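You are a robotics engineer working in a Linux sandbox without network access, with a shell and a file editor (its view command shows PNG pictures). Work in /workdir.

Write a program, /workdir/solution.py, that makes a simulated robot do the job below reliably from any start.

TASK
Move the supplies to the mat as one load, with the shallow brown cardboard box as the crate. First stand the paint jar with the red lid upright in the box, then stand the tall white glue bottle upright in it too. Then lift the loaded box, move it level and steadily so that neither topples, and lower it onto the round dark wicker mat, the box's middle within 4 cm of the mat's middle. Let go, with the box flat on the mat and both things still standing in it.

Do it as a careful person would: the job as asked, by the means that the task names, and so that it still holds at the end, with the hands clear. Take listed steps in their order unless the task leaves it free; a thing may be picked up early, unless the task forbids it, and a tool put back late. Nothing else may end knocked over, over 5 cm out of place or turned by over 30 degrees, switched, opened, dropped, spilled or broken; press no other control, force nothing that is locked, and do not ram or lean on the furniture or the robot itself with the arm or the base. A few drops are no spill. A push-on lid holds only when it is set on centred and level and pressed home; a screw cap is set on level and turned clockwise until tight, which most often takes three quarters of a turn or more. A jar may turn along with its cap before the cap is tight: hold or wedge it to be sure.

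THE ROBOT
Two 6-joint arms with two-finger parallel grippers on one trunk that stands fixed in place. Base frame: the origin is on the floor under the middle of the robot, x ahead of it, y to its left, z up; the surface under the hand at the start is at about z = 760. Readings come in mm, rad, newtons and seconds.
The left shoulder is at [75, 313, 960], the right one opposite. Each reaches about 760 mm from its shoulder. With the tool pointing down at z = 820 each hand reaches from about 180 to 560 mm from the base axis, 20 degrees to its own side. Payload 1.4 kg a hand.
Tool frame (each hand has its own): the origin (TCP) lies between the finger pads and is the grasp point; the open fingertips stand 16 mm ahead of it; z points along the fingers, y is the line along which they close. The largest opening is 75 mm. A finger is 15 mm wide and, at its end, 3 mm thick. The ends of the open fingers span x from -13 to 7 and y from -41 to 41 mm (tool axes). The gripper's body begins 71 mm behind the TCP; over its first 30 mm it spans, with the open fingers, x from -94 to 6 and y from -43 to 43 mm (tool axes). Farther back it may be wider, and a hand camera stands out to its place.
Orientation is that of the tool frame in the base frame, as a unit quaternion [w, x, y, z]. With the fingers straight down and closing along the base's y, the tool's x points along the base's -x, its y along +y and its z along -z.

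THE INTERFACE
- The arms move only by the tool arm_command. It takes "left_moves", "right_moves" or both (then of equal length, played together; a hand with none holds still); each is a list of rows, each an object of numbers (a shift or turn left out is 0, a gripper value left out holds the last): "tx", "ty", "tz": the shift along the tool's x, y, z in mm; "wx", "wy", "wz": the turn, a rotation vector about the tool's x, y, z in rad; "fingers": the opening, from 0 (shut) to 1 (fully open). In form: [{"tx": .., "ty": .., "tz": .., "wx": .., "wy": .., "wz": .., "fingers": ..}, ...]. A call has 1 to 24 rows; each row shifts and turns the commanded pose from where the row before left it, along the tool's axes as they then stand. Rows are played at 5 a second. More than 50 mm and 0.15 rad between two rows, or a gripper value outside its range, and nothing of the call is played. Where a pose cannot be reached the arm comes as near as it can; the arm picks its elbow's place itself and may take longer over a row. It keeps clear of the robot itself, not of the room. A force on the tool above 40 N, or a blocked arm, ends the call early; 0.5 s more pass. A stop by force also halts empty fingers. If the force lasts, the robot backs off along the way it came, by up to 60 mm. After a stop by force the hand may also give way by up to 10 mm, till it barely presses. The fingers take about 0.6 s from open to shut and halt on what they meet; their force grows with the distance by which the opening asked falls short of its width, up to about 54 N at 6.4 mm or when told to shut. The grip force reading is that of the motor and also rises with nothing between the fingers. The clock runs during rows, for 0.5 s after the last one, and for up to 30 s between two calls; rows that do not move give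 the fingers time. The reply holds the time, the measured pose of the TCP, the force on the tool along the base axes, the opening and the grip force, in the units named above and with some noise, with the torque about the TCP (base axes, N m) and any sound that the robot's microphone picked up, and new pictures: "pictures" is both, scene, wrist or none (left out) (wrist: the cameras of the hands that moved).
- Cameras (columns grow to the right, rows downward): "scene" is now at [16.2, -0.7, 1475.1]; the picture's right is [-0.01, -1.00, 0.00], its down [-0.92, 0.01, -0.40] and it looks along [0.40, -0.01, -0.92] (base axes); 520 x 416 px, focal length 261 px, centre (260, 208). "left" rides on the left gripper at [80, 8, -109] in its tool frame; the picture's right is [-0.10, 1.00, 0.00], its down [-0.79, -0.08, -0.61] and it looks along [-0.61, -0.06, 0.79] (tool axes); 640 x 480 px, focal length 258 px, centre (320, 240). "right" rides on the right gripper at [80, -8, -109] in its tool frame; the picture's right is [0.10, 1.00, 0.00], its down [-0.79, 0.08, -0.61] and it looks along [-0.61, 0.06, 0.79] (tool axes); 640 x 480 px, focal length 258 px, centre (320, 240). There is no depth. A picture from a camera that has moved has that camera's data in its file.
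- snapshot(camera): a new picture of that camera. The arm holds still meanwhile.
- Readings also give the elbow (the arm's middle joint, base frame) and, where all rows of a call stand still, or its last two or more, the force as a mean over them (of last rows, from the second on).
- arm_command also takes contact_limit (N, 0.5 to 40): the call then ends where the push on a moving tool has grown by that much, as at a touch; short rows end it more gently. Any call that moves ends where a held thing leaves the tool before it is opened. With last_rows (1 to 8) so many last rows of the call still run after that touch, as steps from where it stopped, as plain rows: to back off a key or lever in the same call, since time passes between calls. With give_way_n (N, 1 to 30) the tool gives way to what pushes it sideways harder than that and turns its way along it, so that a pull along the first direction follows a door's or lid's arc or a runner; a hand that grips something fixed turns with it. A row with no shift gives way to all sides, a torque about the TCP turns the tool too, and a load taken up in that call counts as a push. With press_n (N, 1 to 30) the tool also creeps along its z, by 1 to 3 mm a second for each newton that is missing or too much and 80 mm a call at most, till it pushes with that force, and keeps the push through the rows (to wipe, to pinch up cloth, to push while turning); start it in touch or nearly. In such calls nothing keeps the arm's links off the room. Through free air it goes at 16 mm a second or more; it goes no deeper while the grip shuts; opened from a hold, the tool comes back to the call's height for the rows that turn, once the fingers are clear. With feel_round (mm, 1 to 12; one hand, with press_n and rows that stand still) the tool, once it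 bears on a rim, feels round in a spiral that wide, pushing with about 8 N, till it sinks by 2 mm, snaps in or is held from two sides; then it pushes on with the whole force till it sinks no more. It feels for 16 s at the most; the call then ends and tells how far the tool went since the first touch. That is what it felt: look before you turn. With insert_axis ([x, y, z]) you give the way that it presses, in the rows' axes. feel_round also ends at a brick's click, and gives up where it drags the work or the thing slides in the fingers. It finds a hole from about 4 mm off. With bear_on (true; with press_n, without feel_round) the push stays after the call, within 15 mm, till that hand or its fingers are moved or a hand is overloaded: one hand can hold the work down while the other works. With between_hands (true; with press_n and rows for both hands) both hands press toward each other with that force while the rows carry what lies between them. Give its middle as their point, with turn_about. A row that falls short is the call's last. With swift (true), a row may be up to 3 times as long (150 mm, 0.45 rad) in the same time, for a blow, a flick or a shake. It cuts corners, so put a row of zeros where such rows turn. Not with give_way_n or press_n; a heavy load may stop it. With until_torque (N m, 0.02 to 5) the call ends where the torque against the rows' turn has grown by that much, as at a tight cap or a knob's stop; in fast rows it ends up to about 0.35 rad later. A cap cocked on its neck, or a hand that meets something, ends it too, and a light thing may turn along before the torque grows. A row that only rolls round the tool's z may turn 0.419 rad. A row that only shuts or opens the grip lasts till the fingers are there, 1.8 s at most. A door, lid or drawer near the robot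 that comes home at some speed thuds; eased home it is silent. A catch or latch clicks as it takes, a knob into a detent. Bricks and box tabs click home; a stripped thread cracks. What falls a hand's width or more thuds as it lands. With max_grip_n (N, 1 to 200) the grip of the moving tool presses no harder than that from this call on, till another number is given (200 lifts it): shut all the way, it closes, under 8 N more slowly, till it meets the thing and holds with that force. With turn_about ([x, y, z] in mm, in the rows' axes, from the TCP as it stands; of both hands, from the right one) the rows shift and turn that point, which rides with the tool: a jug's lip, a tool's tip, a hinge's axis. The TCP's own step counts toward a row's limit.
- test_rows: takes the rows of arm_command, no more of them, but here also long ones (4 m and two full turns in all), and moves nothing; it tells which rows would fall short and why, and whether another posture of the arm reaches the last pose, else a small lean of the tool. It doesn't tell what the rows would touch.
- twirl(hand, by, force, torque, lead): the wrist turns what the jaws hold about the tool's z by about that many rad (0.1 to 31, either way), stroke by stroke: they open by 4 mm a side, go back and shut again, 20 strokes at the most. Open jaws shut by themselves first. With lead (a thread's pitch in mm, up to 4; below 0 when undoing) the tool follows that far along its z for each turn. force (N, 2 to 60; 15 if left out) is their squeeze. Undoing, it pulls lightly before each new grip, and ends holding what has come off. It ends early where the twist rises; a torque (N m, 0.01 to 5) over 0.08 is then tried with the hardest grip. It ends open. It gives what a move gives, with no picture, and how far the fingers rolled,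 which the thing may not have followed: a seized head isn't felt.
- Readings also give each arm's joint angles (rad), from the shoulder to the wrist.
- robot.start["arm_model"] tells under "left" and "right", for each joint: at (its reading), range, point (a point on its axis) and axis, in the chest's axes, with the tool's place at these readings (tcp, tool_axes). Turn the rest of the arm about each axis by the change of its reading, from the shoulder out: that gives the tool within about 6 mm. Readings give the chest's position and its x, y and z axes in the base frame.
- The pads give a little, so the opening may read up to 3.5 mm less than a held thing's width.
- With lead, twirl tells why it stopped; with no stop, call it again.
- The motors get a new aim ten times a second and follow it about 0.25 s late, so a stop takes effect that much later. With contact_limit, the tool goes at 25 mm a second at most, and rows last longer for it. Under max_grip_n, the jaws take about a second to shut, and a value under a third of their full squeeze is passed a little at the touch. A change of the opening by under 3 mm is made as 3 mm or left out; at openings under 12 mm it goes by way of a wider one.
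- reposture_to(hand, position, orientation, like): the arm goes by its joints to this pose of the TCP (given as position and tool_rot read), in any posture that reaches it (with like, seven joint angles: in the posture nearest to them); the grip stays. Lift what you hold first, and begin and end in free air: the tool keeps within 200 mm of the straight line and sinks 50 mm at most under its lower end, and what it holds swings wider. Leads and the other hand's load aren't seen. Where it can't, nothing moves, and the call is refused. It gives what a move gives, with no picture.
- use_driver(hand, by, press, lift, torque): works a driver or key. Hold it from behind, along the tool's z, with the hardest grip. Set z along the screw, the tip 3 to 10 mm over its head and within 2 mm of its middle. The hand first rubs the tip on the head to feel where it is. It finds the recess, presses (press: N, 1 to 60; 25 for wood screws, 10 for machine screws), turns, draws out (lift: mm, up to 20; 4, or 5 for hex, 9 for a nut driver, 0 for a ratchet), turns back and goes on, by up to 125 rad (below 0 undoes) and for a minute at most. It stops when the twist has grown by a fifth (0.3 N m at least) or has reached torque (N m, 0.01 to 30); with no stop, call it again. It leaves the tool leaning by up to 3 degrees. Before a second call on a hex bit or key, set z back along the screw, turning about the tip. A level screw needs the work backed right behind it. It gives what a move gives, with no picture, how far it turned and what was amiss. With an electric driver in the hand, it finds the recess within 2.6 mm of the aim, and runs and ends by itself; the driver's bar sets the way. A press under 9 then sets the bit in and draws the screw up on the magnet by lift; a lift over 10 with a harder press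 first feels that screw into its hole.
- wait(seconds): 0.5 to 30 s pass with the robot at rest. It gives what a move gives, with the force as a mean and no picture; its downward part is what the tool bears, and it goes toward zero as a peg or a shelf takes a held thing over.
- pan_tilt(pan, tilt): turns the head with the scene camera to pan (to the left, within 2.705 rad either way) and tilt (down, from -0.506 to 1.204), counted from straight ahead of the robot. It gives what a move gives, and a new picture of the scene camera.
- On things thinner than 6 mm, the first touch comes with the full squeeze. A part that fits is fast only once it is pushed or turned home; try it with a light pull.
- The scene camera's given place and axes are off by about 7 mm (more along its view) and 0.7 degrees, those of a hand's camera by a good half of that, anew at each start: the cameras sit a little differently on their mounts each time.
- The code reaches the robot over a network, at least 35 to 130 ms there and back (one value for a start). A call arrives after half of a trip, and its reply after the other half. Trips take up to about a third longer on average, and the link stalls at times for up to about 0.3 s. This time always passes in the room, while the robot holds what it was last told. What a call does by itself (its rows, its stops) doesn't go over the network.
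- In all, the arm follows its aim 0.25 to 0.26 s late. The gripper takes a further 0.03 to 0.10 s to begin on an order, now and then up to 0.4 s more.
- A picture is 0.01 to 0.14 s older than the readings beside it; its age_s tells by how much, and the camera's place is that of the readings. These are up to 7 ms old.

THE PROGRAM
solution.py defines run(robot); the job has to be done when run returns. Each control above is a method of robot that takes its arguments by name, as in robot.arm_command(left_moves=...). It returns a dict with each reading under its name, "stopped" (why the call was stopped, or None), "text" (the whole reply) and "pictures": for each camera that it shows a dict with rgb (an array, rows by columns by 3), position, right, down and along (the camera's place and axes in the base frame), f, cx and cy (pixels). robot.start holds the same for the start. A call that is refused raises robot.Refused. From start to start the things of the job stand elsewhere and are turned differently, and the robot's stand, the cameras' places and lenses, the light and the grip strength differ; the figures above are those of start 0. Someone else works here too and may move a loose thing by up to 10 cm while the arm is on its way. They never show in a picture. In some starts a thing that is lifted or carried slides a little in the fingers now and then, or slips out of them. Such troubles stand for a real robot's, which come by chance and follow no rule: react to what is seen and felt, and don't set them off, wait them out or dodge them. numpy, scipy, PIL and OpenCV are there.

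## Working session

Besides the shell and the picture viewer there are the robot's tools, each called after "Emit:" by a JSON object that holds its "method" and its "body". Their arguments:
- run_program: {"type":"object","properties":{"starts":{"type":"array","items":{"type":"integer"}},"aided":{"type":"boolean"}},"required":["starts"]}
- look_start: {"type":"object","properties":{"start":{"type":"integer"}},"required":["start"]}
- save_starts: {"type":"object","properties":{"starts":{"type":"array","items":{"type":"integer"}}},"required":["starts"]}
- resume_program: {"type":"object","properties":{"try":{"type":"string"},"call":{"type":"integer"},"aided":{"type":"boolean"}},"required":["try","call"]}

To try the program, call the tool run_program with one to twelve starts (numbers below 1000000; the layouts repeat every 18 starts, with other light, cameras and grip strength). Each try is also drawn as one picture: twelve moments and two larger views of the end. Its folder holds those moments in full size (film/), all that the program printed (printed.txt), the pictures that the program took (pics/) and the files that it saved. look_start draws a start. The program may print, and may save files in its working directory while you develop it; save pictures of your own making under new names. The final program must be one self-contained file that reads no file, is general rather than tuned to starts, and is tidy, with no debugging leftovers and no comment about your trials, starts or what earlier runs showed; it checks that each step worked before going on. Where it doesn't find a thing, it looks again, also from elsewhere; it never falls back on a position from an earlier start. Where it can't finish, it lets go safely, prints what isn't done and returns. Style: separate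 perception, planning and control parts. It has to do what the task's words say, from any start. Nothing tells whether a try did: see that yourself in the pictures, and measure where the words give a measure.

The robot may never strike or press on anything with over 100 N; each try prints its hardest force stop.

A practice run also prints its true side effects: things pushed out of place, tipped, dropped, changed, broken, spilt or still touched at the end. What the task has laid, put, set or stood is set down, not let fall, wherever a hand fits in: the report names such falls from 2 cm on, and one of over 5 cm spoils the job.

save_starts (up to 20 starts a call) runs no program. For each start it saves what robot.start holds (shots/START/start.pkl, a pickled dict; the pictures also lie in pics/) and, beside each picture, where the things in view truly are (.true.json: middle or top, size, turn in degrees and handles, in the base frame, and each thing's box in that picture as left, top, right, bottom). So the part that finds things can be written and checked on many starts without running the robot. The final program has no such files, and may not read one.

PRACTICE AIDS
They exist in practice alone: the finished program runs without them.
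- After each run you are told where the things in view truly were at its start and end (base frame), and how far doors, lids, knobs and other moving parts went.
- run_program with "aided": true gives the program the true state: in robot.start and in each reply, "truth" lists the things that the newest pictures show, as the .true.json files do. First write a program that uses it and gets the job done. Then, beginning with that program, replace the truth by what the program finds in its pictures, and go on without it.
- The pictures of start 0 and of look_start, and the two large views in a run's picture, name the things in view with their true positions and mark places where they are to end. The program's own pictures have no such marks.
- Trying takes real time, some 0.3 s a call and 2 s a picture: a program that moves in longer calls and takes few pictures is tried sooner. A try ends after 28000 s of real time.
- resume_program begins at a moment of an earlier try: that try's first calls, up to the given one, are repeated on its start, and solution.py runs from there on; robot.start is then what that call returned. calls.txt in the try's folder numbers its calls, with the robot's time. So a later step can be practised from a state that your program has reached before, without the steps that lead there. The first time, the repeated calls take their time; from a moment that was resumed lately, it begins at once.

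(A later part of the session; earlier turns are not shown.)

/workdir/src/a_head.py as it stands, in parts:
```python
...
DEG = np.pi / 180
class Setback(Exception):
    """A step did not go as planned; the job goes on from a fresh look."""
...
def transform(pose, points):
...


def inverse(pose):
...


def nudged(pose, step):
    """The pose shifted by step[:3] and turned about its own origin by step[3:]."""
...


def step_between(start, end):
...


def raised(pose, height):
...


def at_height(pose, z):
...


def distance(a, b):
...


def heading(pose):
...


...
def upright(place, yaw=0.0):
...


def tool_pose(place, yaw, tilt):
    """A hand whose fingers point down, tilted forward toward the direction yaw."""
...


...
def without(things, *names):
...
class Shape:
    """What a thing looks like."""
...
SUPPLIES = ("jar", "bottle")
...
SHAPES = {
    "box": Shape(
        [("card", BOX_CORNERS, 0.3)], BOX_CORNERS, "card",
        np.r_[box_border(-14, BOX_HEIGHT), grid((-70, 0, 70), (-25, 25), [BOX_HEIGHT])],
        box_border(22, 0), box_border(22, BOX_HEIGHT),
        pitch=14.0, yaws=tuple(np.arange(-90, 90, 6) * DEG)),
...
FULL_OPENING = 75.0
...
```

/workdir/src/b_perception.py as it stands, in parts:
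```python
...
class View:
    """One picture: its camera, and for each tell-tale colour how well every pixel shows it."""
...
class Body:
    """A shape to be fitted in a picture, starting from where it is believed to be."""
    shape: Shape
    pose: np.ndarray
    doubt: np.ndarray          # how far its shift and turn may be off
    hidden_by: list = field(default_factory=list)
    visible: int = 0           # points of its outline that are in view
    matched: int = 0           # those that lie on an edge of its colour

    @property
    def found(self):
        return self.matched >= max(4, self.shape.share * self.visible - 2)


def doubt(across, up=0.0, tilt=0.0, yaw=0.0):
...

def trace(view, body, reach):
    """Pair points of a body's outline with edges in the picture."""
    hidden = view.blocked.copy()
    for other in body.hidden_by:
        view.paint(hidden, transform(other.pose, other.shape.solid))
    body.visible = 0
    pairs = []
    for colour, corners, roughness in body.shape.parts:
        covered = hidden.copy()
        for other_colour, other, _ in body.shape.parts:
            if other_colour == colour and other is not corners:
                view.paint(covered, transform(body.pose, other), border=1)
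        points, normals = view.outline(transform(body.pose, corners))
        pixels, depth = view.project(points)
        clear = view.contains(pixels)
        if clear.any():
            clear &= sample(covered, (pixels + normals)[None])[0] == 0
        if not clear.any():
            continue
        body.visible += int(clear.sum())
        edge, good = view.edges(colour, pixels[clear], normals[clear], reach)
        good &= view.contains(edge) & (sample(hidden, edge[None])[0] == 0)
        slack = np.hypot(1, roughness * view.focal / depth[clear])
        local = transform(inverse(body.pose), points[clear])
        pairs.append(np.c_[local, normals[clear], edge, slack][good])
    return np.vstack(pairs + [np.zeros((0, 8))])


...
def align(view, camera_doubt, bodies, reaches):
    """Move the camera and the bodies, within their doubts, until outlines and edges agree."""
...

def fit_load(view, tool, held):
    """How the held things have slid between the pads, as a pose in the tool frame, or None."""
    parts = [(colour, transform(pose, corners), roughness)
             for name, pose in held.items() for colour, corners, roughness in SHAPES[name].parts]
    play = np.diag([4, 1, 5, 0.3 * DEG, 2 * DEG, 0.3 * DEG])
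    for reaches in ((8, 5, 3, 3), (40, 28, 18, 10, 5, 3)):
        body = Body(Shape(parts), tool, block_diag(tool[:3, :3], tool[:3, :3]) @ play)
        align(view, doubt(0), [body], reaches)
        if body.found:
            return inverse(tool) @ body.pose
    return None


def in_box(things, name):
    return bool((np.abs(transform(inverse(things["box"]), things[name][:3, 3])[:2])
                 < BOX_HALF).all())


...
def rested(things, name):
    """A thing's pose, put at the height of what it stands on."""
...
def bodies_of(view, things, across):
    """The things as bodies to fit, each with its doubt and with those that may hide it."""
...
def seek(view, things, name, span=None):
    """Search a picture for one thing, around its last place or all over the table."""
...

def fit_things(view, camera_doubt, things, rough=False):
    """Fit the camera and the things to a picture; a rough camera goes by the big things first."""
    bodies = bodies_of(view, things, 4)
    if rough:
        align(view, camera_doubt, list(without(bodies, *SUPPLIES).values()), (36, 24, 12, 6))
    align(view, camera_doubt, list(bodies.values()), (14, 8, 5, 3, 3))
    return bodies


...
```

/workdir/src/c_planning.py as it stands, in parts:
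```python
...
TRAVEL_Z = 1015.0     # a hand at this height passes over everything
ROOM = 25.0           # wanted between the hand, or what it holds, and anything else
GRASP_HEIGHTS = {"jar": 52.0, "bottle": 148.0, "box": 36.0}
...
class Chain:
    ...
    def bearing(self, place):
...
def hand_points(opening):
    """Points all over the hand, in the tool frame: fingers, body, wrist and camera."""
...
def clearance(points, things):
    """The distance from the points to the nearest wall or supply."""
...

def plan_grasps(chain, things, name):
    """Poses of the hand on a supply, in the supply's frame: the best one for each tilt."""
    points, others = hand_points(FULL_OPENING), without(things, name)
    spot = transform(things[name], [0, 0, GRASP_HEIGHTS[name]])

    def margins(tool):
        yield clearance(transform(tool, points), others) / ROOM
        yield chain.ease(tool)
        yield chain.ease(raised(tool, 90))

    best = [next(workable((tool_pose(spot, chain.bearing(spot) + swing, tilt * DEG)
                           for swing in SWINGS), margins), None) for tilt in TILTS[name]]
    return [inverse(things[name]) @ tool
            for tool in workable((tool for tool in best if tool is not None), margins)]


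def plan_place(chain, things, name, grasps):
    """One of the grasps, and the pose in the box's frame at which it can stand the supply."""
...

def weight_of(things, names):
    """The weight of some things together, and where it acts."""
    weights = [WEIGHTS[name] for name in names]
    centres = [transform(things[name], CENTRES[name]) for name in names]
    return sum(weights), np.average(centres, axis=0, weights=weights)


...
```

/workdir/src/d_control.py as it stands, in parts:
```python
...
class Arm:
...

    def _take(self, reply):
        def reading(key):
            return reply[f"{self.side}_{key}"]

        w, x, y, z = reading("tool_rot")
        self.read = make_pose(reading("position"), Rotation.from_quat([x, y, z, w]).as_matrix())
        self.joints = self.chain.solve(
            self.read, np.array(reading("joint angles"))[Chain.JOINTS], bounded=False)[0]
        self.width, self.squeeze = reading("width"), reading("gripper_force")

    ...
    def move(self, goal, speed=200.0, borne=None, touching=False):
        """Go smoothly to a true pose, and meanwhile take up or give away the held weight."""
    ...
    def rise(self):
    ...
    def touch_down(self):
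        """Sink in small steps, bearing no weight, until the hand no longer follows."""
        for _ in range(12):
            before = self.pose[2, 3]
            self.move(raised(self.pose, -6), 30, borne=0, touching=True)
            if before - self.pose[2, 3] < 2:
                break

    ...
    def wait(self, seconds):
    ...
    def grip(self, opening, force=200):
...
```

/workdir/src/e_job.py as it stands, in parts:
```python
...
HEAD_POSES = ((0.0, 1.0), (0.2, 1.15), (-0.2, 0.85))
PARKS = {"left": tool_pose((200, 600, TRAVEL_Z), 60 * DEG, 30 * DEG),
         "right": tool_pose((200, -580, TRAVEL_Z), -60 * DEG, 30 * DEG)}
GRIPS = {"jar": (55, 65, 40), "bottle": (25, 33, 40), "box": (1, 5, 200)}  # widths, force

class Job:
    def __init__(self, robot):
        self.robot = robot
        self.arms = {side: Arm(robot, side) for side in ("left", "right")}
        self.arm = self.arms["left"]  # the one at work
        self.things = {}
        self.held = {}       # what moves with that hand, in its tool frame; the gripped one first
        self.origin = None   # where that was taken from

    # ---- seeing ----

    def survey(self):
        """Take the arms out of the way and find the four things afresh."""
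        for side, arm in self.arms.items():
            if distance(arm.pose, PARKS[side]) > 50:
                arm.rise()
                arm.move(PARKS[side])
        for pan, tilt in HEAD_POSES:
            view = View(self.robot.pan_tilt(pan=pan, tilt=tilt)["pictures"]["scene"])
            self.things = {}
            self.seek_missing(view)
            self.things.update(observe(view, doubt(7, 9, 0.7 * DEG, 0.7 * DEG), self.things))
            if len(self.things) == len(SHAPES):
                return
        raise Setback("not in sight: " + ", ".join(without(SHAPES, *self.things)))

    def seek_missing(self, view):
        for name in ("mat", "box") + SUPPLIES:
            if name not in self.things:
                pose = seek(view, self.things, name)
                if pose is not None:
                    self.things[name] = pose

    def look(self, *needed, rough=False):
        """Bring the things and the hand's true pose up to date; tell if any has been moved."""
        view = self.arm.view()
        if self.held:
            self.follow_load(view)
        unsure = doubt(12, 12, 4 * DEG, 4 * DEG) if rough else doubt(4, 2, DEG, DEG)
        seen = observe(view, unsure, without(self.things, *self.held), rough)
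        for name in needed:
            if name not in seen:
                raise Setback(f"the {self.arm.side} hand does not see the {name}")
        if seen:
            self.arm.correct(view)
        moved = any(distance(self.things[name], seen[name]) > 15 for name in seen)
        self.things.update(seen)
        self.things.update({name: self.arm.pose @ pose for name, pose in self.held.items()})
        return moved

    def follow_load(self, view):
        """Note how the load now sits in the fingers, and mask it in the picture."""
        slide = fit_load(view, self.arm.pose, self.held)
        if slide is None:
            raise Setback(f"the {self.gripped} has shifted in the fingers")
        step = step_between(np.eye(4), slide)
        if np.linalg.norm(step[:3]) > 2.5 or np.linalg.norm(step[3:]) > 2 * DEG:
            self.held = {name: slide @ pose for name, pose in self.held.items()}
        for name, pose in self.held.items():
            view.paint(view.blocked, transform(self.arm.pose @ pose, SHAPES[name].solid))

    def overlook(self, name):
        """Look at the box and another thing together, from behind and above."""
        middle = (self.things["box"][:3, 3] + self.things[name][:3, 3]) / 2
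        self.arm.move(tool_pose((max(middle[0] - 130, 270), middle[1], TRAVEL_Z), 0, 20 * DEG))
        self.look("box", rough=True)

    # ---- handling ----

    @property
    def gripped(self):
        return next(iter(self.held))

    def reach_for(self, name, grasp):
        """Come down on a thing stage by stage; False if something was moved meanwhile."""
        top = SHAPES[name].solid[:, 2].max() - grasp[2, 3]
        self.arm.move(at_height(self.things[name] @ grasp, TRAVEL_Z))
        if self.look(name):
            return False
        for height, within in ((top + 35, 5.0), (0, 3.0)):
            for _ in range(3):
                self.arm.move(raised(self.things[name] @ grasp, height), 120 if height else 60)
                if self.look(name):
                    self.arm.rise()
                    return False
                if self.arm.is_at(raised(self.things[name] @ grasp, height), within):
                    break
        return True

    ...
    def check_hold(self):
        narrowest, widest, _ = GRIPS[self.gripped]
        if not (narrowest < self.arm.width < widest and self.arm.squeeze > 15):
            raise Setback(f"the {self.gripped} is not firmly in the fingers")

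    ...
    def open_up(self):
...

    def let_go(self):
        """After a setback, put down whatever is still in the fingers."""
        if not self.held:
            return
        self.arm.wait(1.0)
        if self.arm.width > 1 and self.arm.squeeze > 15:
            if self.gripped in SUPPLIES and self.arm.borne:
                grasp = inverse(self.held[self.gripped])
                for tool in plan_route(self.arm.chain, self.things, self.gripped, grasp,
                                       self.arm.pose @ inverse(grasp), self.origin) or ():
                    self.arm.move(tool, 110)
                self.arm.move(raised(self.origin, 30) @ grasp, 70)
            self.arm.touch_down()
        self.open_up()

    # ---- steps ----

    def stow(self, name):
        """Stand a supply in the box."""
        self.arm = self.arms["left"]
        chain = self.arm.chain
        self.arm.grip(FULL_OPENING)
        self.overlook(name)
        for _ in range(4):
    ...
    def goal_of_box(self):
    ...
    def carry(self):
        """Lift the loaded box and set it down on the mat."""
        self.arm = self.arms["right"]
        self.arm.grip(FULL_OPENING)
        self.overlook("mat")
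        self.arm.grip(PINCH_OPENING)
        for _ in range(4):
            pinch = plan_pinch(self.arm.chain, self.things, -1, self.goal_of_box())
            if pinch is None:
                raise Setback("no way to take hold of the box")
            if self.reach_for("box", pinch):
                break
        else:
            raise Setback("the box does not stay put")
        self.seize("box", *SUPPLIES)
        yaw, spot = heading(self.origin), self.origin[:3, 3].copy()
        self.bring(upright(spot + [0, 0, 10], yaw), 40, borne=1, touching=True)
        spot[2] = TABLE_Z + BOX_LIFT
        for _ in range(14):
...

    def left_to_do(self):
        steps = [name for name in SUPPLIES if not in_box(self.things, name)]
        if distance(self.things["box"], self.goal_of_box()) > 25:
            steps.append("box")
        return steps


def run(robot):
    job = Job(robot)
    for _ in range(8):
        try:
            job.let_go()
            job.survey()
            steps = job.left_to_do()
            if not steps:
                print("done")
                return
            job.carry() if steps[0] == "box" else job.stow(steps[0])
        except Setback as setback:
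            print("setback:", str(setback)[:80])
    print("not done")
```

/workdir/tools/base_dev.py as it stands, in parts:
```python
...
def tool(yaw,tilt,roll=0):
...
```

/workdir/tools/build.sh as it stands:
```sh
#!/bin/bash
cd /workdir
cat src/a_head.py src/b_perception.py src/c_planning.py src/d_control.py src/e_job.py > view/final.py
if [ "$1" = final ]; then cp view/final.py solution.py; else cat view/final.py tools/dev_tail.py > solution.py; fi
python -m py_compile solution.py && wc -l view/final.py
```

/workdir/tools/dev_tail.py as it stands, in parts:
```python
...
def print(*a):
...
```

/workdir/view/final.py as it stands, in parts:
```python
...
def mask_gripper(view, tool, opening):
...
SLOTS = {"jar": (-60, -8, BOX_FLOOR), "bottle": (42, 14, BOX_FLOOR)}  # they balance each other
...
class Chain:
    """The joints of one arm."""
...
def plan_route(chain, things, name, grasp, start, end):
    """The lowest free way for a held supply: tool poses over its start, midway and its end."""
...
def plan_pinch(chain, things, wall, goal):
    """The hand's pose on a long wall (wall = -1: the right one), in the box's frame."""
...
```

```bash
cd /workdir && grep -v bias runs/008_start15/trace.txt | cut -c1-200 | sed -n 18,50p; echo ...; grep -n -B6 -A14 STOPPED runs/008_start15/trace.txt | grep -v bias | tail -32 | cut -c1-200; grep -c STOPPED runs/00[678]*/trace.txt | grep -v ":0"
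```

```text
 16  32.7 l bring     to [294. 182. 825.] err [-0.7  1.5 -1.4] [0.1 0.3 0.3] w 58.6/34 b1 jar [298. 179.] y100 t1 z773
 17  34.7 l bring     to [293. 184. 900.] err [-2.3  0.7 -1.7] [0.2 0.3 0. ] w 59.2/33 b1 jar [295. 178.] y96 t0 z811
          slide None
          held [  3.   6. -52.] lean [-0.1  0.4]
PRINT setback: the jar has shifted in the fingers
 20  38.6 l let_go    to [291. 184. 900.] err [ 0.6 -1.1  0.2] [ 0. -0.  0.] w 59.2/33 b1 jar [295. 177.] y96 t0 z813
 21  40.0 l let_go    to [293. 183. 900.] err [ 0.5 -0.8  1. ] [-0.2 -0.2  0.1] w 59.2/32 b1 jar [297. 176.] y96 t0 z814
   STOPPED stopped in row 4 (left hand): the held thing left the tool; the commanded pose is now the measured one
 22  41.4 l let_go    to [294. 182. 900.] err [ 2.2 -0.5  1.6] [-0.3 -0.7  0. ] w 35.9/0 b1 jar [296. 203.] y106 t0 z760
PRINT setback: stopped in row 4 (left hand): the held thing left the tool; the commanded pose i
 25  45.6 l grip (75.0,) w 74.6/0 jar [296. 203.] y106 t0 z760 | bottle [415. 244.] y-57 t0 z760 | box [390.  10.] y0 t0 z760
 26  47.6 l open_up   to [297. 182. 961.] err [ 0.1  0.3 -4.2] [ 0.3  0.5 -0.1] w 74.6/0 b0 
 27  49.0 l rise      to [ 297.  182. 1015.] err [-0.7  1.3  1.5] [-0.  -0.1  0.1] w 74.6/0 b0 
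 28  53.6 l survey    to [ 200.  600. 1015.] err [-0.5 -4.8  2.8] [ 0.1 -0.2 -0.1] w 74.6/0 b0 
 29       see mat 85/86 [-3.  7.  0.]; box 69/70 [-1.  6.  0.]; jar 17/17 [-0.  8.  0.]; bottle 11/11 [1. 7. 0.]
 30  56.9 l grip (75.0,) w 74.6/0 jar [296. 203.] y106 t0 z760 | bottle [415. 244.] y-57 t0 z760 | box [390.  10.] y0 t0 z760
 31  61.5 l overlook  to [ 270.  114. 1015.] err [ 1.1  1.9 -0.8] [-0.2 -0.1  0.1] w 74.6/0 b0 
 32       see mat 105/105 [-2.  7.  0.]; box 161/169 [-1.  7.  0.]; jar 54/54 [-0.  8.  0.]; bottle 25/27 [2. 8. 0.]
 33  64.2 l reach_for to [ 296.  211. 1015.] err [ 0.2 -2.1  0.7] [-0.2 -0.1 -0. ] w 74.6/0 b0 
 34       see mat 72/74 [-2.  6.  0.]; box 145/153 [-1.  6.  0.]; jar 59/59 [-1.  7.  0.]; bottle 20/24 [0. 7. 0.]
 35  67.9 l reach_for to [295. 210. 863.] err [-1.3  0.  -1.2] [-0.2  0.3 -0. ] w 74.6/0 b0 
 36       see mat 35/36 [-2.  7.  0.]; box 159/165 [-1.  5.  0.]; jar 77/77 [-1.  6.  0.]
 37  71.0 l reach_for to [295. 209. 812.] err [-1.6  0.8 -0.9] [ 0.   0.3 -0.1] w 74.6/0 b0 
 38       see mat 28/32 [-2.  8.  0.]; box 106/108 [-1.  4.  0.]; jar 74/74 [-2.  6.  0.]
 39  73.7 l grip (0, 40) w 58.4/34 jar [298. 207.] y107 t0 z760 | bottle [415. 244.] y-57 t0 z760 | box [390.  10.] y0 t0 z760
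          slide [-1.6  2.8 -0.8] [ 0.  -0.9 -0. ]
 40       see mat 32/37 [-3.  9.  0.]; box 108/114 [-1.  4.  0.]
          held [-2.  4. -1.] lean [-0.6  0.3]
 41  76.0 l bring     to [292. 208. 825.] err [-1.7  0.9 -1.5] [-0.   0.4  0. ] w 58.4/34 b1 jar [294. 206.] y107 t1 z773
 42  78.0 l bring     to [290. 209. 900.] err [-0.4 -0.1 -1. ] [0.1 0.2 0. ] w 58.4/35 b1 jar [293. 205.] y107 t1 z848
          slide [-0.4  0.5  0.4] [ 0.  -0.3 -0. ]
 43       see mat 50/51 [-2.  9.  0.]; box 120/126 [-1.  4.  0.]
          held [-1.  4.  0.] lean [ 0.3 -0.2]
...
31:   STOPPED stopped in row 4 (left hand): the held thing left the tool; the commanded pose is now the measured one
32- 22  41.4 l let_go    to [294. 182. 900.] err [ 2.2 -0.5  1.6] [-0.3 -0.7  0. ] w 35.9/0 b1 jar [296. 203.] y106 t0 z760
33-PRINT setback: stopped in row 4 (left hand): the held thing left the tool; the commanded pose i
34- 25  45.6 l grip (75.0,) w 74.6/0 jar [296. 203.] y106 t0 z760 | bottle [415. 244.] y-57 t0 z760 | box [390.  10.] y0 t0 z760
35- 26  47.6 l open_up   to [297. 182. 961.] err [ 0.1  0.3 -4.2] [ 0.3  0.5 -0.1] w 74.6/0 b0 
36- 27  49.0 l rise      to [ 297.  182. 1015.] err [-0.7  1.3  1.5] [-0.  -0.1  0.1] w 74.6/0 b0 
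37- 28  53.6 l survey    to [ 200.  600. 1015.] err [-0.5 -4.8  2.8] [ 0.1 -0.2 -0.1] w 74.6/0 b0 
38- 29       see mat 85/86 [-3.  7.  0.]; box 69/70 [-1.  6.  0.]; jar 17/17 [-0.  8.  0.]; bottle 11/11 [1. 7. 0.]
39- 30  56.9 l grip (75.0,) w 74.6/0 jar [296. 203.] y106 t0 z760 | bottle [415. 244.] y-57 t0 z760 | box [390.  10.] y0 t0 z760
40- 31  61.5 l overlook  to [ 270.  114. 1015.] err [ 1.1  1.9 -0.8] [-0.2 -0.1  0.1] w 74.6/0 b0 
41- 32       see mat 105/105 [-2.  7.  0.]; box 161/169 [-1.  7.  0.]; jar 54/54 [-0.  8.  0.]; bottle 25/27 [2. 8. 0.]
43- 33  64.2 l reach_for to [ 296.  211. 1015.] err [ 0.2 -2.1  0.7] [-0.2 -0.1 -0. ] w 74.6/0 b0 
44- 34       see mat 72/74 [-2.  6.  0.]; box 145/153 [-1.  6.  0.]; jar 59/59 [-1.  7.  0.]; bottle 20/24 [0. 7. 0.]
--
97- 69 126.4 l grip (0, 40) w 29.0/35 jar [331.   3.] y79 t0 z764 | bottle [416. 246.] y-57 t1 z760 | box [390.  10.] y0 t0 z760
98-          slide [-3.3  3.2 -1.9] [ 0.1  0.2 -0. ]
99- 70       see mat 25/27 [-2.  5.  0.]; box 134/137 [-4.  0.  0.]
100-          held [-2.  2. -1.] lean [0.2 0.1]
102- 71 129.1 l bring     to [409. 243. 921.] err [-2.8  1.7 -4. ] [0.1 0.9 0. ] w 29.0/36 b1 bottle [410. 246.] y-57 t2 z771
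103:   STOPPED stopped in row 4 (left hand): the held thing left the tool; the commanded pose is now the measured one
104- 72 130.9 l bring     to [406. 245. 996.] err [  2.2  -1.  -24.8] [ 0.  -1.6 -0.1] w 0.0/14 b1 bottle [406. 246.] y-56 t0 z760
105-PRINT setback: stopped in row 4 (left hand): the held thing left the tool; the commanded pose i
106- 75 135.1 l grip (75.0,) w 75.0/0 jar [331.   3.] y79 t0 z764 | bottle [406. 246.] y-56 t0 z760 | box [390.  10.] y0 t0 z760
107- 76 137.1 l open_up   to [ 408.  243. 1031.] err [-0.4  0.3 -1.5] [ 0.   0.1 -0. ] w 75.0/0 b0 
108- 77 141.1 l survey    to [ 200.  600. 1015.] err [2.1 0.2 0.4] [ 0.   0.  -0.5] w 75.0/0 b0 
109- 78       see mat 85/86 [-3.  8.  0.]; box 68/70 [-1.  7.  0.]; jar 16/16 [-1.  7.  0.]; bottle 10/10 [1. 8. 0.]
110- 79 144.1 l grip (75.0,) w 75.0/0 jar [331.   3.] y79 t0 z764 | bottle [406. 246.] y-56 t0 z760 | box [390.  10.] y0 t0 z760
111- 80 148.6 l overlook  to [ 270.  135. 1015.] err [-0.7  1.3  1.4] [-0.1  0.1  0.1] w 75.0/0 b0 
112- 81       see mat 97/97 [-2.  7.  0.]; box 163/166 [-1.  7.  0.]; jar 43/43 [-2.  7.  0.]; bottle 21/27 [2. 8. 0.]
114- 82 151.7 l reach_for to [ 408.  254. 1015.] err [-3.4  1.  -1.2] [-0.1  0.5  0.3] w 75.0/0 b0 
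115- 83       see* bottle 33/39 [-6. -8.  0.] FIRST {'mat': (11, 33), 'box': (23, 116), 'jar': (2, 34), 'bottle': (1, 38)}
117- 84 154.1 l reach_for to [ 400.  238. 1015.] err [ 1.9  0.1 -0.9] [-0.1  0.1 -0.2] w 75.0/0 b0 
runs/007_start5/trace.txt:1
runs/007_start6/trace.txt:1
runs/008_start15/trace.txt:2
```

```bash
cd /workdir && sed -n 105,135p runs/008_start15/trace.txt | cut -c1-200; grep -h "see\*" runs/00[678]*/trace.txt | grep -v "FIRST {'mat': ([0-9], \|FIRST {'mat': ([12][0-9], 1" | wc -l; for d in runs/00[678]*; do case $d in *start12|*start10|*start8) continue;; esac; grep -H "see\*" $d/trace.txt | sed 's/runs.//; s/.trace.txt//' | cut -c1-240; done
```

```text
PRINT setback: stopped in row 4 (left hand): the held thing left the tool; the commanded pose i
 75 135.1 l grip (75.0,) w 75.0/0 jar [331.   3.] y79 t0 z764 | bottle [406. 246.] y-56 t0 z760 | box [390.  10.] y0 t0 z760
 76 137.1 l open_up   to [ 408.  243. 1031.] err [-0.4  0.3 -1.5] [ 0.   0.1 -0. ] w 75.0/0 b0 
 77 141.1 l survey    to [ 200.  600. 1015.] err [2.1 0.2 0.4] [ 0.   0.  -0.5] w 75.0/0 b0 
 78       see mat 85/86 [-3.  8.  0.]; box 68/70 [-1.  7.  0.]; jar 16/16 [-1.  7.  0.]; bottle 10/10 [1. 8. 0.]
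 79 144.1 l grip (75.0,) w 75.0/0 jar [331.   3.] y79 t0 z764 | bottle [406. 246.] y-56 t0 z760 | box [390.  10.] y0 t0 z760
 80 148.6 l overlook  to [ 270.  135. 1015.] err [-0.7  1.3  1.4] [-0.1  0.1  0.1] w 75.0/0 b0 
 81       see mat 97/97 [-2.  7.  0.]; box 163/166 [-1.  7.  0.]; jar 43/43 [-2.  7.  0.]; bottle 21/27 [2. 8. 0.]
            bias [ -2.9 -11.3  11.4] [-3.2 -5.2  1.1]
 82 151.7 l reach_for to [ 408.  254. 1015.] err [-3.4  1.  -1.2] [-0.1  0.5  0.3] w 75.0/0 b0 
 83       see* bottle 33/39 [-6. -8.  0.] FIRST {'mat': (11, 33), 'box': (23, 116), 'jar': (2, 34), 'bottle': (1, 38)}
            bias [ -2.7 -11.7  10.7] [-2.6 -5.3  1. ]
 84 154.1 l reach_for to [ 400.  238. 1015.] err [ 1.9  0.1 -0.9] [-0.1  0.1 -0.2] w 75.0/0 b0 
 85       see mat 35/35 [-2.  6.  0.]; box 111/118 [-4.  1.  0.]; jar 38/39 [-3.  3.  0.]; bottle 39/39 [-3.  1.  0.]
            bias [-0.8 -6.1 10.9] [-0.6 -6.3  1.5]
 86 156.3 l reach_for to [403. 247. 970.] err [ 1.6 -2.   3.5] [-0.  -0.7 -0.2] w 75.0/0 b0 
 87       see mat 33/34 [-2.  6.  0.]; box 120/125 [-4.  1.  0.]; jar 24/33 [-3.  3.  0.]; bottle 42/44 [-3.  2.  0.]
            bias [-1.2 -6.5 10.8] [-0.5 -6.4  1.3]
 88 159.8 l reach_for to [403. 248. 908.] err [-0.4  0.6  2.6] [-0.  -0.2 -0.1] w 75.0/0 b0 
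 89       see mat 26/28 [-1.  6.  0.]; box 130/131 [-4.  0.  0.]; jar 5/5 [-3.  3.  0.]; bottle 59/59 [-3.  1.  0.]
            bias [-0.8 -6.1 10.7] [-0.6 -6.3  1.2]
 90 163.5 l grip (0, 40) w 28.9/35 jar [331.   3.] y79 t0 z764 | bottle [407. 248.] y-56 t1 z760 | box [390.  10.] y0 t0 z760
          slide [-1.7  3.2  2.1] [ 0.1 -0.7 -0. ]
 91       see mat 27/28 [-1.  6.  0.]; box 134/137 [-4.  0.  0.]; jar 6/6 [-4.  4.  0.]
          held [-0.  1. -2.] lean [-0.8  0.3]
            bias [-0.9 -6.2 11.1] [-0.6 -6.4  1.2]
 92 166.2 l bring     to [400. 246. 927.] err [-2.4  1.8 -4.4] [-0.2  0.8 -0.2] w 28.9/35 b1 bottle [400. 250.] y-56 t2 z770
 93 168.2 l bring     to [ 398.  248. 1002.] err [-0.4 -0.7  2.4] [ 0.2 -0.   0.3] w 28.9/35 b1 bottle [400. 248.] y-55 t2 z852
          slide [ 0.5  0.3 -0.9] [ 0.1 -0.5 -0. ]
 94       see mat 36/37 [-2.  6.  0.]; box 118/124 [-3.  1.  0.]; jar 45/47 [-3.  3.  0.]
          held [-1.  2. -1.] lean [ 0.9 -0.2]
14
006_start2: 60       see* mat 71/72 [-16. -16.   0.]; box 52/52 [-13. -13.   0.]; jar 13/13 [-11. -13.   0.]; bottle 8/12 [ -9. -12.   0.] FIRST {'mat': (71, 72), 'box': (52, 52), 'jar': (13, 13), 'bottle': (5, 12)}
007_start1: 43       see* box 139/141 [ 4. -5.  0.]; jar 39/39 [ 1. -1.  0.]; bottle 43/61 [ 4. -5. -2.] lean [-0.2  0.4]; mat 10/15 [ -8. -76.   0.] FIRST {'mat': (9, 21), 'box': (139, 141), 'jar': (39, 39), 'bottle': (44, 61)}
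007_start1: 46       see* box 119/120 [ 4. -5.  0.]; jar 51/54 [ 2. -2.  0.]; bottle 47/61 [ 5. -4.  0.] lean [-0.4  0.1]; mat 16/25 [ -5. -36.   0.] FIRST {'mat': (10, 43), 'box': (119, 120), 'jar': (51, 54), 'bottle': (47, 61)}
007_start4: 24       see* box 114/125 [  3. -17.   0.]; jar 50/52 [  0. -18.   1.] lean [0.  0.4] FIRST {'mat': (29, 64), 'box': (115, 125), 'jar': (50, 52), 'bottle': (0, 0)}
007_start4: 41       see* bottle 50/66 [  2. -15.   0.] FIRST {'mat': (0, 0), 'box': (29, 64), 'jar': (0, 0), 'bottle': (50, 66)}
007_start5: 14       see* box 103/105 [ 7. -1.  0.]; jar 77/77 [ 5. -0.  0.]; bottle 13/17 [9. 1. 0.] FIRST {'mat': (13, 28), 'box': (103, 105), 'jar': (77, 77), 'bottle': (11, 16)}
007_start5: 16       see* box 111/112 [ 7. -1.  0.]; jar 52/52 [ 6. -1. -1.] lean [-0.2  0.2]; bottle 13/14 [9. 1. 0.] FIRST {'mat': (14, 34), 'box': (111, 112), 'jar': (52, 52), 'bottle': (13, 14)}
007_start6: 43       see* box 114/118 [-8.  2.  0.]; jar 79/79 [-9.  2.  0.]; bottle 7/7 FIRST {'mat': (17, 35), 'box': (115, 117), 'jar': (79, 79), 'bottle': (7, 7)}
007_start6: 71       see* box 113/116 [-7.  3.  0.]; jar 18/19 [-6.  4.  0.]; bottle 50/68 [-7.  4.  0.] FIRST {'mat': (21, 43), 'box': (113, 117), 'jar': (18, 19), 'bottle': (50, 68)}
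007_start6: 73       see* box 108/113 [-7.  3.  0.]; bottle 66/81 [-7.  3.  0.] FIRST {'mat': (17, 37), 'box': (110, 114), 'jar': (0, 0), 'bottle': (66, 81)}
007_start6: 75       see* box 109/115 [-7.  3.  0.]; bottle 67/81 [-7.  3.  0.] FIRST {'mat': (17, 37), 'box': (111, 115), 'jar': (0, 0), 'bottle': (67, 81)}
008_start11: 13       see* mat 0/16; jar 71/71 [-3. -4.  0.] FIRST {'mat': (0, 3), 'box': (37, 96), 'jar': (71, 71), 'bottle': (0, 0)}
008_start11: 15       see* mat 0/18; jar 79/79 [-3. -5.  0.] FIRST {'mat': (0, 5), 'box': (35, 98), 'jar': (79, 79), 'bottle': (0, 0)}
008_start11: 17       see* mat 0/18 FIRST {'mat': (0, 4), 'box': (44, 107), 'bottle': (0, 0)}
008_start13: 11       see* mat 37/39 [2. 4. 0.]; box 115/124 [-0.  0.  0.]; bottle 25/25 [0. 3. 0.]; jar 88/92 [-2. -1.  0.] FIRST {'mat': (35, 39), 'box': (118, 130), 'jar': (0, 80), 'bottle': (25, 25)}
008_start15: 62       see* bottle 33/39 [-7. -9.  0.] FIRST {'mat': (13, 31), 'box': (25, 113), 'jar': (2, 29), 'bottle': (2, 38)}
008_start15: 83       see* bottle 33/39 [-6. -8.  0.] FIRST {'mat': (11, 33), 'box': (23, 116), 'jar': (2, 34), 'bottle': (1, 38)}
008_start16: 14       see* jar 74/74 [10.  3.  0.]; bottle 25/33 [13.  7.  0.] FIRST {'mat': (0, 0), 'box': (50, 93), 'jar': (74, 74), 'bottle': (26, 32)}
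008_start16: 16       see* bottle 30/31 [14.  8.  0.] FIRST {'mat': (0, 0), 'box': (50, 94), 'bottle': (29, 30)}
008_start17: 12       see* mat 22/22 [-3.  9.  0.]; box 109/112 [-3.  6.  0.]; jar 48/50 [-2.  7.  0.] FIRST {'mat': (22, 23), 'box': (110, 112), 'jar': (0, 79), 'bottle': (0, 0)}
008_start17: 17       see* jar 80/80 [-2.  7.  0.] FIRST {'mat': (0, 0), 'box': (27, 52), 'jar': (80, 80), 'bottle': (0, 0)}
008_start17: 23       see* jar 74/77 [-1.  6.  0.] FIRST {'mat': (0, 0), 'box': (23, 43), 'jar': (74, 77), 'bottle': (0, 0)}
008_start17: 25       see*  FIRST {'mat': (0, 0), 'box': (21, 43), 'bottle': (0, 0)}
008_start17: 28       see*  FIRST {'mat': (0, 0), 'box': (31, 63), 'bottle': (0, 0)}
008_start7: 14       see* jar 73/74 [ 5. -2.  0.]; bottle 24/25 [ 5. -2.  0.] FIRST {'mat': (0, 0), 'box': (46, 84), 'jar': (73, 74), 'bottle': (21, 25)}
008_start7: 16       see* jar 74/74 [ 5. -1.  0.]; bottle 26/28 [ 4. -3.  0.] FIRST {'mat': (0, 0), 'box': (45, 83), 'jar': (74, 74), 'bottle': (25, 27)}
008_start7: 18       see* jar 75/75 [ 5. -3.  0.]; bottle 34/35 [ 5. -1.  0.] FIRST {'mat': (0, 0), 'box': (45, 83), 'jar': (76, 76), 'bottle': (34, 35)}
008_start7: 20       see* bottle 32/33 [6. 0. 0.] FIRST {'mat': (0, 0), 'box': (46, 84), 'bottle': (31, 33)}
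008_start9: 10       see* mat 15/15 [-3. -2.  0.]; box 131/138 [ 1. -4.  0.]; jar 97/97 [ 3. -3.  0.] FIRST {'mat': (15, 15), 'box': (104, 111), 'jar': (0, 76), 'bottle': (0, 0)}
```

```bash
cd /workdir && cp -r src view/src_v8 && cat > tools/ed.py <<'EOF'
def sub(path, old, new):
    path='src/'+path; s=open(path).read(); assert s.count(old)==1,(path,old,s.count(old)); open(path,'w').write(s.replace(old,new))
def between(path, first, after, new):
    """replace from the text first up to (not including) the text after; after=None: to the end"""
    path='src/'+path; s=open(path).read(); assert s.count(first)==1,(first,s.count(first)); a=s.index(first)
    b=len(s) if after is None else s.index(after,a+1); open(path,'w').write(s[:a]+new+s[b:])
EOF
python - <<'EOF'
import sys; sys.path.insert(0,'tools')
from ed import *
P='b_perception.py'
between(P,'def fit_load','def in_box','''def fit_load(view, tool, held):
    """How the held things have slid between the pads, as a pose in the tool frame, or None."""
    parts = [(colour, transform(pose, corners), roughness)
             for name, pose in held.items() for colour, corners, roughness in SHAPES[name].parts]
    shape = Shape(parts, share=min(SHAPES[name].share for name in held))
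    play = block_diag(tool[:3, :3], tool[:3, :3]) @ np.diag([4, 1, 5, DEG / 3, 2 * DEG, DEG / 3])
    bodies = [Body(shape, raised(tool, -sag), play) for sag in (0, 0, 15, 30, 42)]
    align(view, doubt(0), bodies[:1], (8, 5, 3, 3))
    if bodies[0].matched < 0.8 * bodies[0].visible:
        for body in bodies[1:]:
            align(view, doubt(0), [body], (28, 18, 10, 5, 3))
    best = max(bodies, key=lambda body: body.matched - 5 * (body is not bodies[0]))
    return inverse(tool) @ best.pose if best.found else None


''')
sub(P,'''def trace(view, body, reach):''','''HEAD_DOUBT = doubt(7, 9, 0.7 * DEG, 0.7 * DEG)
HAND_DOUBT = doubt(4, 2, DEG, DEG)             # shortly after the hand was last located ...
WIDE_DOUBT = doubt(12, 12, 4 * DEG, 4 * DEG)   # ... and after a long way


def trace(view, body, reach):''')
between(P,'def fit_things',None,'''def fit_things(view, camera_doubt, things):
    """Fit the camera and the things to a picture; in wide doubt the big things go first."""
    bodies = bodies_of(view, things, 4)
    if camera_doubt is WIDE_DOUBT:
        align(view, camera_doubt, list(without(bodies, *SUPPLIES).values()), (36, 24, 12, 6))
    align(view, camera_doubt, list(bodies.values()), (14, 8, 5, 3, 3))
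    return bodies


def observe(view, things, *camera_doubts):
    """The things that a picture shows, at their places; one that has moved is sought anew."""
    camera, attempts = view.camera, []
    for camera_doubt in camera_doubts:
        view.camera = camera
        bodies = fit_things(view, camera_doubt, things)
        strays = [name for name, body in bodies.items() if body.visible >= 8 and not body.found]
        if not strays:
            break
        attempts.append((strays, camera_doubt))
    else:
        strays, camera_doubt = min(attempts, key=lambda attempt: len(attempt[0]))
        view.camera = camera
        steady = without(things, *strays)
        fit_things(view, camera_doubt, steady)
        for name in strays:
            pose = seek(view, things, name, span=130)
            if pose is not None:
                steady[name] = pose
        bodies = fit_things(view, camera_doubts[0], steady)
    return {name: body.pose for name, body in bodies.items() if body.found}
''')

C='c_planning.py'
sub(C,'def plan_grasps(chain, things, name):','def plan_grasps(chain, things, name, veer):')
sub(C,'tool_pose(spot, chain.bearing(spot) + swing, tilt * DEG)','tool_pose(spot, chain.bearing(spot) + veer + swing, tilt * DEG)')
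sub(C,'def weight_of(','''def plan_landing(things, name, grasp, pose, origin):
    """The nearest free place for a held supply, between where it hangs and where it stood."""
    points = np.vstack([hand_points(FULL_OPENING), transform(inverse(grasp), SHAPES[name].solid)])
    for share in np.linspace(0, 1, 15):
        place = nudged(pose, share * step_between(pose, origin))
        place = rested({**things, name: upright(place[:3, 3], heading(place))}, name)
        if clearance(transform(place @ grasp, points), without(things, name)) > 0.6 * ROOM:
            break
    return place


def weight_of(''')

D='d_control.py'
sub(D,'''    def _take(self, reply):''','''    @property
    def holds(self):
        return self.width > 1 and self.squeeze > 15

    def _take(self, reply):''')
sub(D,'for _ in range(12):','for _ in range(15):')

E='e_job.py'
sub(E,'''GRIPS = {''','''LOOKOUTS = (("left", 380), ("left", 120), ("right", -200))  # hand, y
VEERS = (0.0, 25 * DEG, -25 * DEG)  # a step that is tried again comes from another side
ROUNDS = 14
GRIPS = {''')
sub(E,'''        self.origin = None   # where that was taken from
''','''        self.origin = None   # where that was taken from
        self.setbacks = 0    # since the last step that worked
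''')
between(E,'    def survey(self):','    def seek_missing','''    def park(self):
        for side, arm in self.arms.items():
            if distance(arm.pose, PARKS[side]) > 50:
                arm.rise()
                arm.move(PARKS[side])

    def survey(self):
        """Find the four things afresh: with the head, and failing that with the hands."""
        self.park()
        self.things = {}
        for pan, tilt in HEAD_POSES:
            view = View(self.robot.pan_tilt(pan=pan, tilt=tilt)["pictures"]["scene"])
            self.seek_missing(view)
            self.things.update(observe(view, self.things, HEAD_DOUBT))
            if len(self.things) == len(SHAPES):
                return
        for side, y in LOOKOUTS:
            self.arm = self.arms[side]
            self.arm.move(tool_pose((300, y, TRAVEL_Z), self.veer, 20 * DEG))
            view = self.arm.view()
            self.things.update(observe(view, self.things, WIDE_DOUBT))
            self.seek_missing(view)
            self.park()
            if len(self.things) == len(SHAPES):
                return
        raise Setback("not in sight: " + ", ".join(without(SHAPES, *self.things)))

''')
sub(E,'''        unsure = doubt(12, 12, 4 * DEG, 4 * DEG) if rough else doubt(4, 2, DEG, DEG)
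        seen = observe(view, unsure, without(self.things, *self.held), rough)
''','''        doubts = (WIDE_DOUBT,) if rough else (HAND_DOUBT, WIDE_DOUBT)
        seen = observe(view, without(self.things, *self.held), *doubts)
''')
sub(E,'''        if slide is None:
            raise Setback(f"the {self.gripped} has shifted in the fingers")
        step = step_between(np.eye(4), slide)
''','''        if slide is None:
            raise Setback(f"the {self.gripped} is not seen in the fingers")
        step = step_between(np.eye(4), slide)
''')
sub(E,'''            self.held = {name: slide @ pose for name, pose in self.held.items()}
''','''            self.held = {name: slide @ pose for name, pose in self.held.items()}
        if inverse(self.held[self.gripped])[2, 3] > GRASP_HEIGHTS[self.gripped] + 14:
            raise Setback(f"the {self.gripped} has slid down to the fingertips")
''')
between(E,'    def overlook','    # ---- handling','''    def overlook(self, side, *names):
        """Set a hand to work, and let it look at some things from behind and above."""
        self.arm = self.arms[side]
        self.arm.grip(FULL_OPENING)
        x, y, _ = np.mean([self.things[name][:3, 3] for name in names], axis=0)
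        self.arm.move(tool_pose((max(x - 130, 270), y, TRAVEL_Z), self.veer / 2, 20 * DEG))
        self.look("box", rough=True)

''')
sub(E,'''    def reach_for(''','''    @property
    def veer(self):
        return VEERS[self.setbacks % len(VEERS)]

    def reach_for(''')
sub(E,'if not (narrowest < self.arm.width < widest and self.arm.squeeze > 15):','if not (self.arm.holds and narrowest < self.arm.width < widest):')
between(E,'    def let_go','    # ---- steps','''    def let_go(self):
        """After a setback, put down whatever is still in the fingers, as near as may be."""
        if not self.held:
            return
        self.arm.wait(0.5)
        if self.arm.holds and self.gripped in SUPPLIES:
            grasp = inverse(self.held[self.gripped])
            place = plan_landing(self.things, self.gripped, grasp,
                                 self.arm.pose @ inverse(grasp), self.origin)
            over = raised(place, 45) @ grasp
            if self.arm.pose[2, 3] > over[2, 3]:
                self.arm.move(at_height(over, self.arm.pose[2, 3]), 110)
                self.arm.move(over, 90)
        if self.arm.holds:
            self.arm.touch_down()
        self.open_up()

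''')
sub(E,'''        self.arm = self.arms["left"]
        chain = self.arm.chain
        self.arm.grip(FULL_OPENING)
        self.overlook(name)
        for _ in range(4):
            plan = plan_place(chain, self.things, name, plan_grasps(chain, self.things, name))
''','''        self.overlook("left", "box", name)
        chain = self.arm.chain
        for _ in range(4):
            grasps = plan_grasps(chain, self.things, name, self.veer)
            plan = plan_place(chain, self.things, name, grasps)
''')
sub(E,'''        self.arm = self.arms["right"]
        self.arm.grip(FULL_OPENING)
        self.overlook("mat")
''','''        self.overlook("right", "box", "mat")
        self.look(*SHAPES)
''')
between(E,'    def left_to_do',None,'''    def left_to_do(self):
        steps = [name for name in SUPPLIES if not in_box(self.things, name)]
        if distance(self.things["box"], self.goal_of_box()) > 25:
            steps.append("box")
        return steps

    def advance(self):
        """Look at the table and do the next step; True once a close look shows all done."""
        self.let_go()
        self.survey()
        steps = self.left_to_do()
        if not steps:
            self.overlook("right", "box")
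            self.look(*SHAPES)
            return not self.left_to_do()
        if steps[0] == "box":
            self.carry()
        else:
            self.stow(steps[0])
        self.setbacks = 0
        return False


def run(robot):
    job = Job(robot)
    done = False
    for _ in range(ROUNDS):
        try:
            done = job.advance()
        except (Setback, robot.Refused) as setback:
            job.setbacks += 1
            print("Setback:", str(setback)[:80])
        if done:
            break
    job.let_go()
    job.park()
    print("done" if done else "not done")
''')
EOF
sed -i 's/    _TXT.append(.%3d       see%s . % (len(_LOG) - 1, .\*. \* (len(_LAST) > 1))/    _TXT.append("%3d       see%s " % (len(_LOG) - 1, "*" * (len(_LAST) - 1))/' tools/dev_tail.py
tools/build.sh; grep -n "see%s" tools/dev_tail.py | cut -c1-120
```

```text
1166 view/final.py
54:    _TXT.append("%3d       see%s " % (len(_LOG) - 1, "*" * (len(_LAST) - 1)) + '; '.join(d(n, b) for n, b in _LAST[-1
```

```bash
cd /workdir && python - <<'EOF'
import sys; sys.path.insert(0,'tools')
from ed import *
E='e_job.py'
sub(E,'''            self.arm = self.arms[side]
            self.arm.move(tool_pose((300, y, TRAVEL_Z), self.veer, 20 * DEG))
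            view''','''            self.overlook(side, (430, y))
            view''')
between(E,'    def overlook','    # ---- handling','''    def overlook(self, side, spot):
        """Set a hand to work: open it and let it face a spot from behind and above."""
        self.arm = self.arms[side]
        self.arm.grip(FULL_OPENING)
        yaw = self.veer / 2
        x, y = spot[:2] - 130 * np.array([np.cos(yaw), np.sin(yaw)])
        self.arm.move(tool_pose((max(x, 270), y, TRAVEL_Z), yaw, 20 * DEG))

    def inspect_box(self, side):
        """Make sure from close by that both supplies stand in the box."""
        self.overlook(side, self.things["bottle"][:3, 3])
        self.look("box", *SUPPLIES, rough=True)
        if not all(in_box(self.things, name) for name in SUPPLIES):
            raise Setback("the box is not loaded")

''')
sub(E,'''        self.overlook("left", "box", name)
''','''        self.overlook("left", (self.things["box"] + self.things[name])[:3, 3] / 2)
        self.look("box", rough=True)
''')
sub(E,'''        self.overlook("right", "box", "mat")
        self.look(*SHAPES)
''','''        self.inspect_box("right")
''')
sub(E,'''            self.overlook("right", "box")
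            self.look(*SHAPES)
''','''            self.inspect_box("right")
''')
EOF
tools/build.sh; cat tools/t_plan.py
```

```text
1171 view/final.py
import pickle,time,sys
exec(open('view/final.py').read())
np.set_printoptions(precision=0,suppress=True,linewidth=180,sign=' ')
L=pickle.load(open('view/layouts.pkl','rb'))
def yt(T): return 'yaw %4.0f tilt %2.0f'%(np.arctan2(-T[0,1],T[1,1])/DEG, np.arccos(-T[2,2])/DEG)
for s in range(18):
    st=pickle.load(open(f'shots/{s}/start.pkl','rb')); l=Chain(st,'left'); r=Chain(st,'right')
    th={n:upright([x,y,760],((yaw+90)%180-90)*DEG*(n=='box')) for n,(x,y,yaw) in L[s].items()}
    out=f'{s:2d}'; t0=time.time()
    for n in SUPPLIES:
        g=plan_grasps(l,th,n); p=plan_place(l,th,n,g)
        if p is None: out+=' NONE'; continue
        ro=plan_route(l,th,n,p[0],th[n],th['box']@p[1])
        out+=f' | {n} {yt(th[n]@p[0])} cl {clearance(transform(th[n]@p[0],hand_points(75)),without(th,n)):.0f} -> {p[1][:2,3]} {yt(th["box"]@p[1]@p[0])[:8]} z {ro[0][2,3]-p[0][2,3]-760:.0f} sw {distance(ro[1],l.between(ro[0],ro[2],.5)):.0f}'
        th[n]=th['box']@p[1]
    goal=upright(th['mat'][:3,3]+[0,0,8],heading(th['box']))
    p=plan_pinch(r,th,-1,goal)
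    out+=f' | pinch {p[0,3]:.0f} {yt(p)[9:]} e {r.ease(th["box"]@p):.1f} {r.ease(goal@p):.1f} cl {clearance(transform(th["box"]@p,hand_points(38)),without(th,"box")):.0f}' if p is not None else 'NO PINCH'
    print(out,'%.1fs'%(time.time()-t0))
```

```bash
cd /workdir && cat > tools/t_moved.py <<'EOF'
import pickle,time,sys
exec(open('view/final.py').read())
np.set_printoptions(precision=0,suppress=True,linewidth=180,sign=' ')
L=pickle.load(open('view/layouts.pkl','rb'))
rng=np.random.default_rng(int(sys.argv[2]) if len(sys.argv)>2 else 0)
who=sys.argv[1]; fails=0; total=0; tmax=0
for s in range(18):
    st=pickle.load(open(f'shots/{s}/start.pkl','rb')); l=Chain(st,'left'); r=Chain(st,'right')
    for rep in range(3):
        for _ in range(100):
            th={n:upright([x,y,760],((yaw+90)%180-90)*DEG*(n=='box')) for n,(x,y,yaw) in L[s].items()}
            a=rng.uniform(0,2*np.pi); d=rng.uniform(60,100)*np.array([np.cos(a),np.sin(a)])
            th[who][:2,3]+=d
            if th[who][0,3]>240+{'box':110,'mat':160}.get(who,0) and all(clearance(transform(th[n],SHAPES[n].solid),without(th,n))>10 and not in_box(th,n) for n in SUPPLIES): break
        out=f'{s:2d} {th[who][:2,3]}'; t0=time.time(); bad=False; total+=1
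        for n in SUPPLIES:
            g=plan_grasps(l,th,n,0); p=plan_place(l,th,n,g)
            if p is None: out+=f' {n} NONE ({len(g)} grasps)'; bad=True; th[n]=th['box']@upright(SLOTS[n]); continue
            cl=clearance(transform(th[n]@p[0],hand_points(75)),without(th,n))
            if cl<12: out+=f' {n} tight {cl:.0f}'; bad=True
            ro=plan_route(l,th,n,p[0],th[n],th['box']@p[1])
            if ro is None: out+=f' {n} NO ROUTE'; bad=True
            th[n]=th['box']@p[1]
        goal=upright(th['mat'][:3,3]+[0,0,8],heading(th['box']))
        p=plan_pinch(r,th,-1,goal)
        if p is None: out+=f' NO PINCH box {th["box"][:2,3]} mat {th["mat"][:2,3]} start-only R {plan_pinch(r,th,-1,th["box"]) is not None} L {plan_pinch(l,th,1,th["box"]) is not None}'; bad=True
        tmax=max(tmax,time.time()-t0)
        if bad: print(out,'%.1fs'%(time.time()-t0)); fails+=1
print(who,fails,'of',total,'tmax %.1f'%tmax)
EOF
(python tools/t_moved.py jar > view/o1.txt; python tools/t_moved.py box >> view/o1.txt) & (python tools/t_moved.py bottle > view/o2.txt; python tools/t_moved.py mat >> view/o2.txt); wait; cat view/o1.txt view/o2.txt
```

```text
 5 [ 480.  232.] jar tight 10 0.2s
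jar 1 of 54 tmax 0.4
box 0 of 54 tmax 0.4
bottle 0 of 54 tmax 0.4
mat 0 of 54 tmax 0.3
```

```bash
cd /workdir && python - <<'EOF'
import sys; sys.path.insert(0,'tools')
from ed import *
E='e_job.py'
between(E,'''        self.setbacks = 0
        return False
''',None,'''        self.setbacks = 0
        return False

    def withdraw(self):
        self.let_go()
        self.park()
        return True

    def attempt(self, step):
        """What a step returns, or False after a setback."""
        try:
            return step()
        except (Setback, self.robot.Refused) as setback:
            self.setbacks += 1
            print("Setback:", str(setback).split(";")[0])
            return False


def run(robot):
    job = Job(robot)
    done = any(job.attempt(job.advance) for _ in range(ROUNDS))
    clear = any(job.attempt(job.withdraw) for _ in range(3))
    if done:
        print("Done: the box is on the mat, and the jar and the bottle stand in it.")
    else:
        print("Not done:", "; ".join(UNDONE[step] for step in job.steps))
    if not clear:
        print("Not done: the hands could not be taken clear.")
''')
sub(E,'''        steps = self.left_to_do()
        if not steps:
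            self.inspect_box("right")
            return not self.left_to_do()
        if steps[0] == "box":
            self.carry()
        else:
            self.stow(steps[0])
''','''        steps = self.left_to_do()
        self.steps = steps or ["check"]
        if not steps:
            self.inspect_box("right")
            return not self.left_to_do()
        if steps[0] == "box":
            self.carry()
        else:
            self.stow(steps[0])
''')
sub(E,'''        self.setbacks = 0    # since''','''        self.steps = ["jar", "bottle", "box"]  # not yet seen to be done
        self.setbacks = 0    # since''')
sub(E,'''ROUNDS = 14
''','''ROUNDS = 14
UNDONE = {"jar": "the jar does not stand in the box",
          "bottle": "the bottle does not stand in the box",
          "box": "the box is not on the middle of the mat",
          "check": "no close look has shown both supplies standing in the box"}
''')
EOF
tools/build.sh
cat > tools/t_replay.py <<'EOF'
"""t_replay.py run...: redo the pictures' fits of a log with the present code (observe only)"""
import pickle,sys
exec(open('view/final.py').read())
np.set_printoptions(precision=1,suppress=True,linewidth=200)
L=pickle.load(open('runs/008_start12/log.pkl','rb'))
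class R: start=L[0][2]
job=Job(R)
v=View(L[5][2]['pictures']['scene']); job.seek_missing(v); job.things.update(observe(v,job.things,HEAD_DOUBT)); print({n:p[:3,3] for n,p in job.things.items()})
arm=job.arm; arm._take(L[8][2]); arm._play=lambda *a,**k: L[8][2]
print(job.look('box','jar','bottle','mat',rough=True),{n:p[:3,3] for n,p in job.things.items()},arm.bias)
L=pickle.load(open('runs/008_start15/log.pkl','rb'))
for i in (15,18):
    e=L[i]; 
    if 'left' not in e[2].get('pictures',{}): print('no pic',i); continue
    if i==15:
        arm._take(e[2]); v=View(e[2]['pictures']['left']); cam=e[4]['camera']; mount=inverse(arm.read)@v.camera
        tool=cam@inverse(mount); held={'jar':inverse(tool)@e[4]['bodies']['jar']}
    v=View(e[2]['pictures']['left']); v.camera=cam; mask_gripper(v,tool,58.5)
    s=fit_load(v,tool,held); print(i,None if s is None else (tool[:3,:3]@s[:3,3],step_between(np.eye(4),s)[3:]/DEG))
EOF
python tools/t_replay.py
```

```text
1187 view/final.py
{'mat': array([ 522.3, -216.1,  760. ]), 'box': array([471.2,  93.3, 760. ]), 'jar': array([391.8, 339.8, 760. ]), 'bottle': array([441.3, 436.3, 760. ])}
False {'mat': array([ 523.4, -219.7,  760. ]), 'box': array([471. ,  90.5, 760. ]), 'jar': array([390.7, 341.5, 760. ]), 'bottle': array([443.8, 442.7, 760. ])} [-24.  -16.3   1.3   0.    0.   -0. ]
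15 (array([ 0.8,  0.3, -0.4]), array([-0. , -0.3,  0. ]))
18 (array([ -0.3,   0.5, -36.3]), array([ 0.1,  0.2, -0. ]))
```

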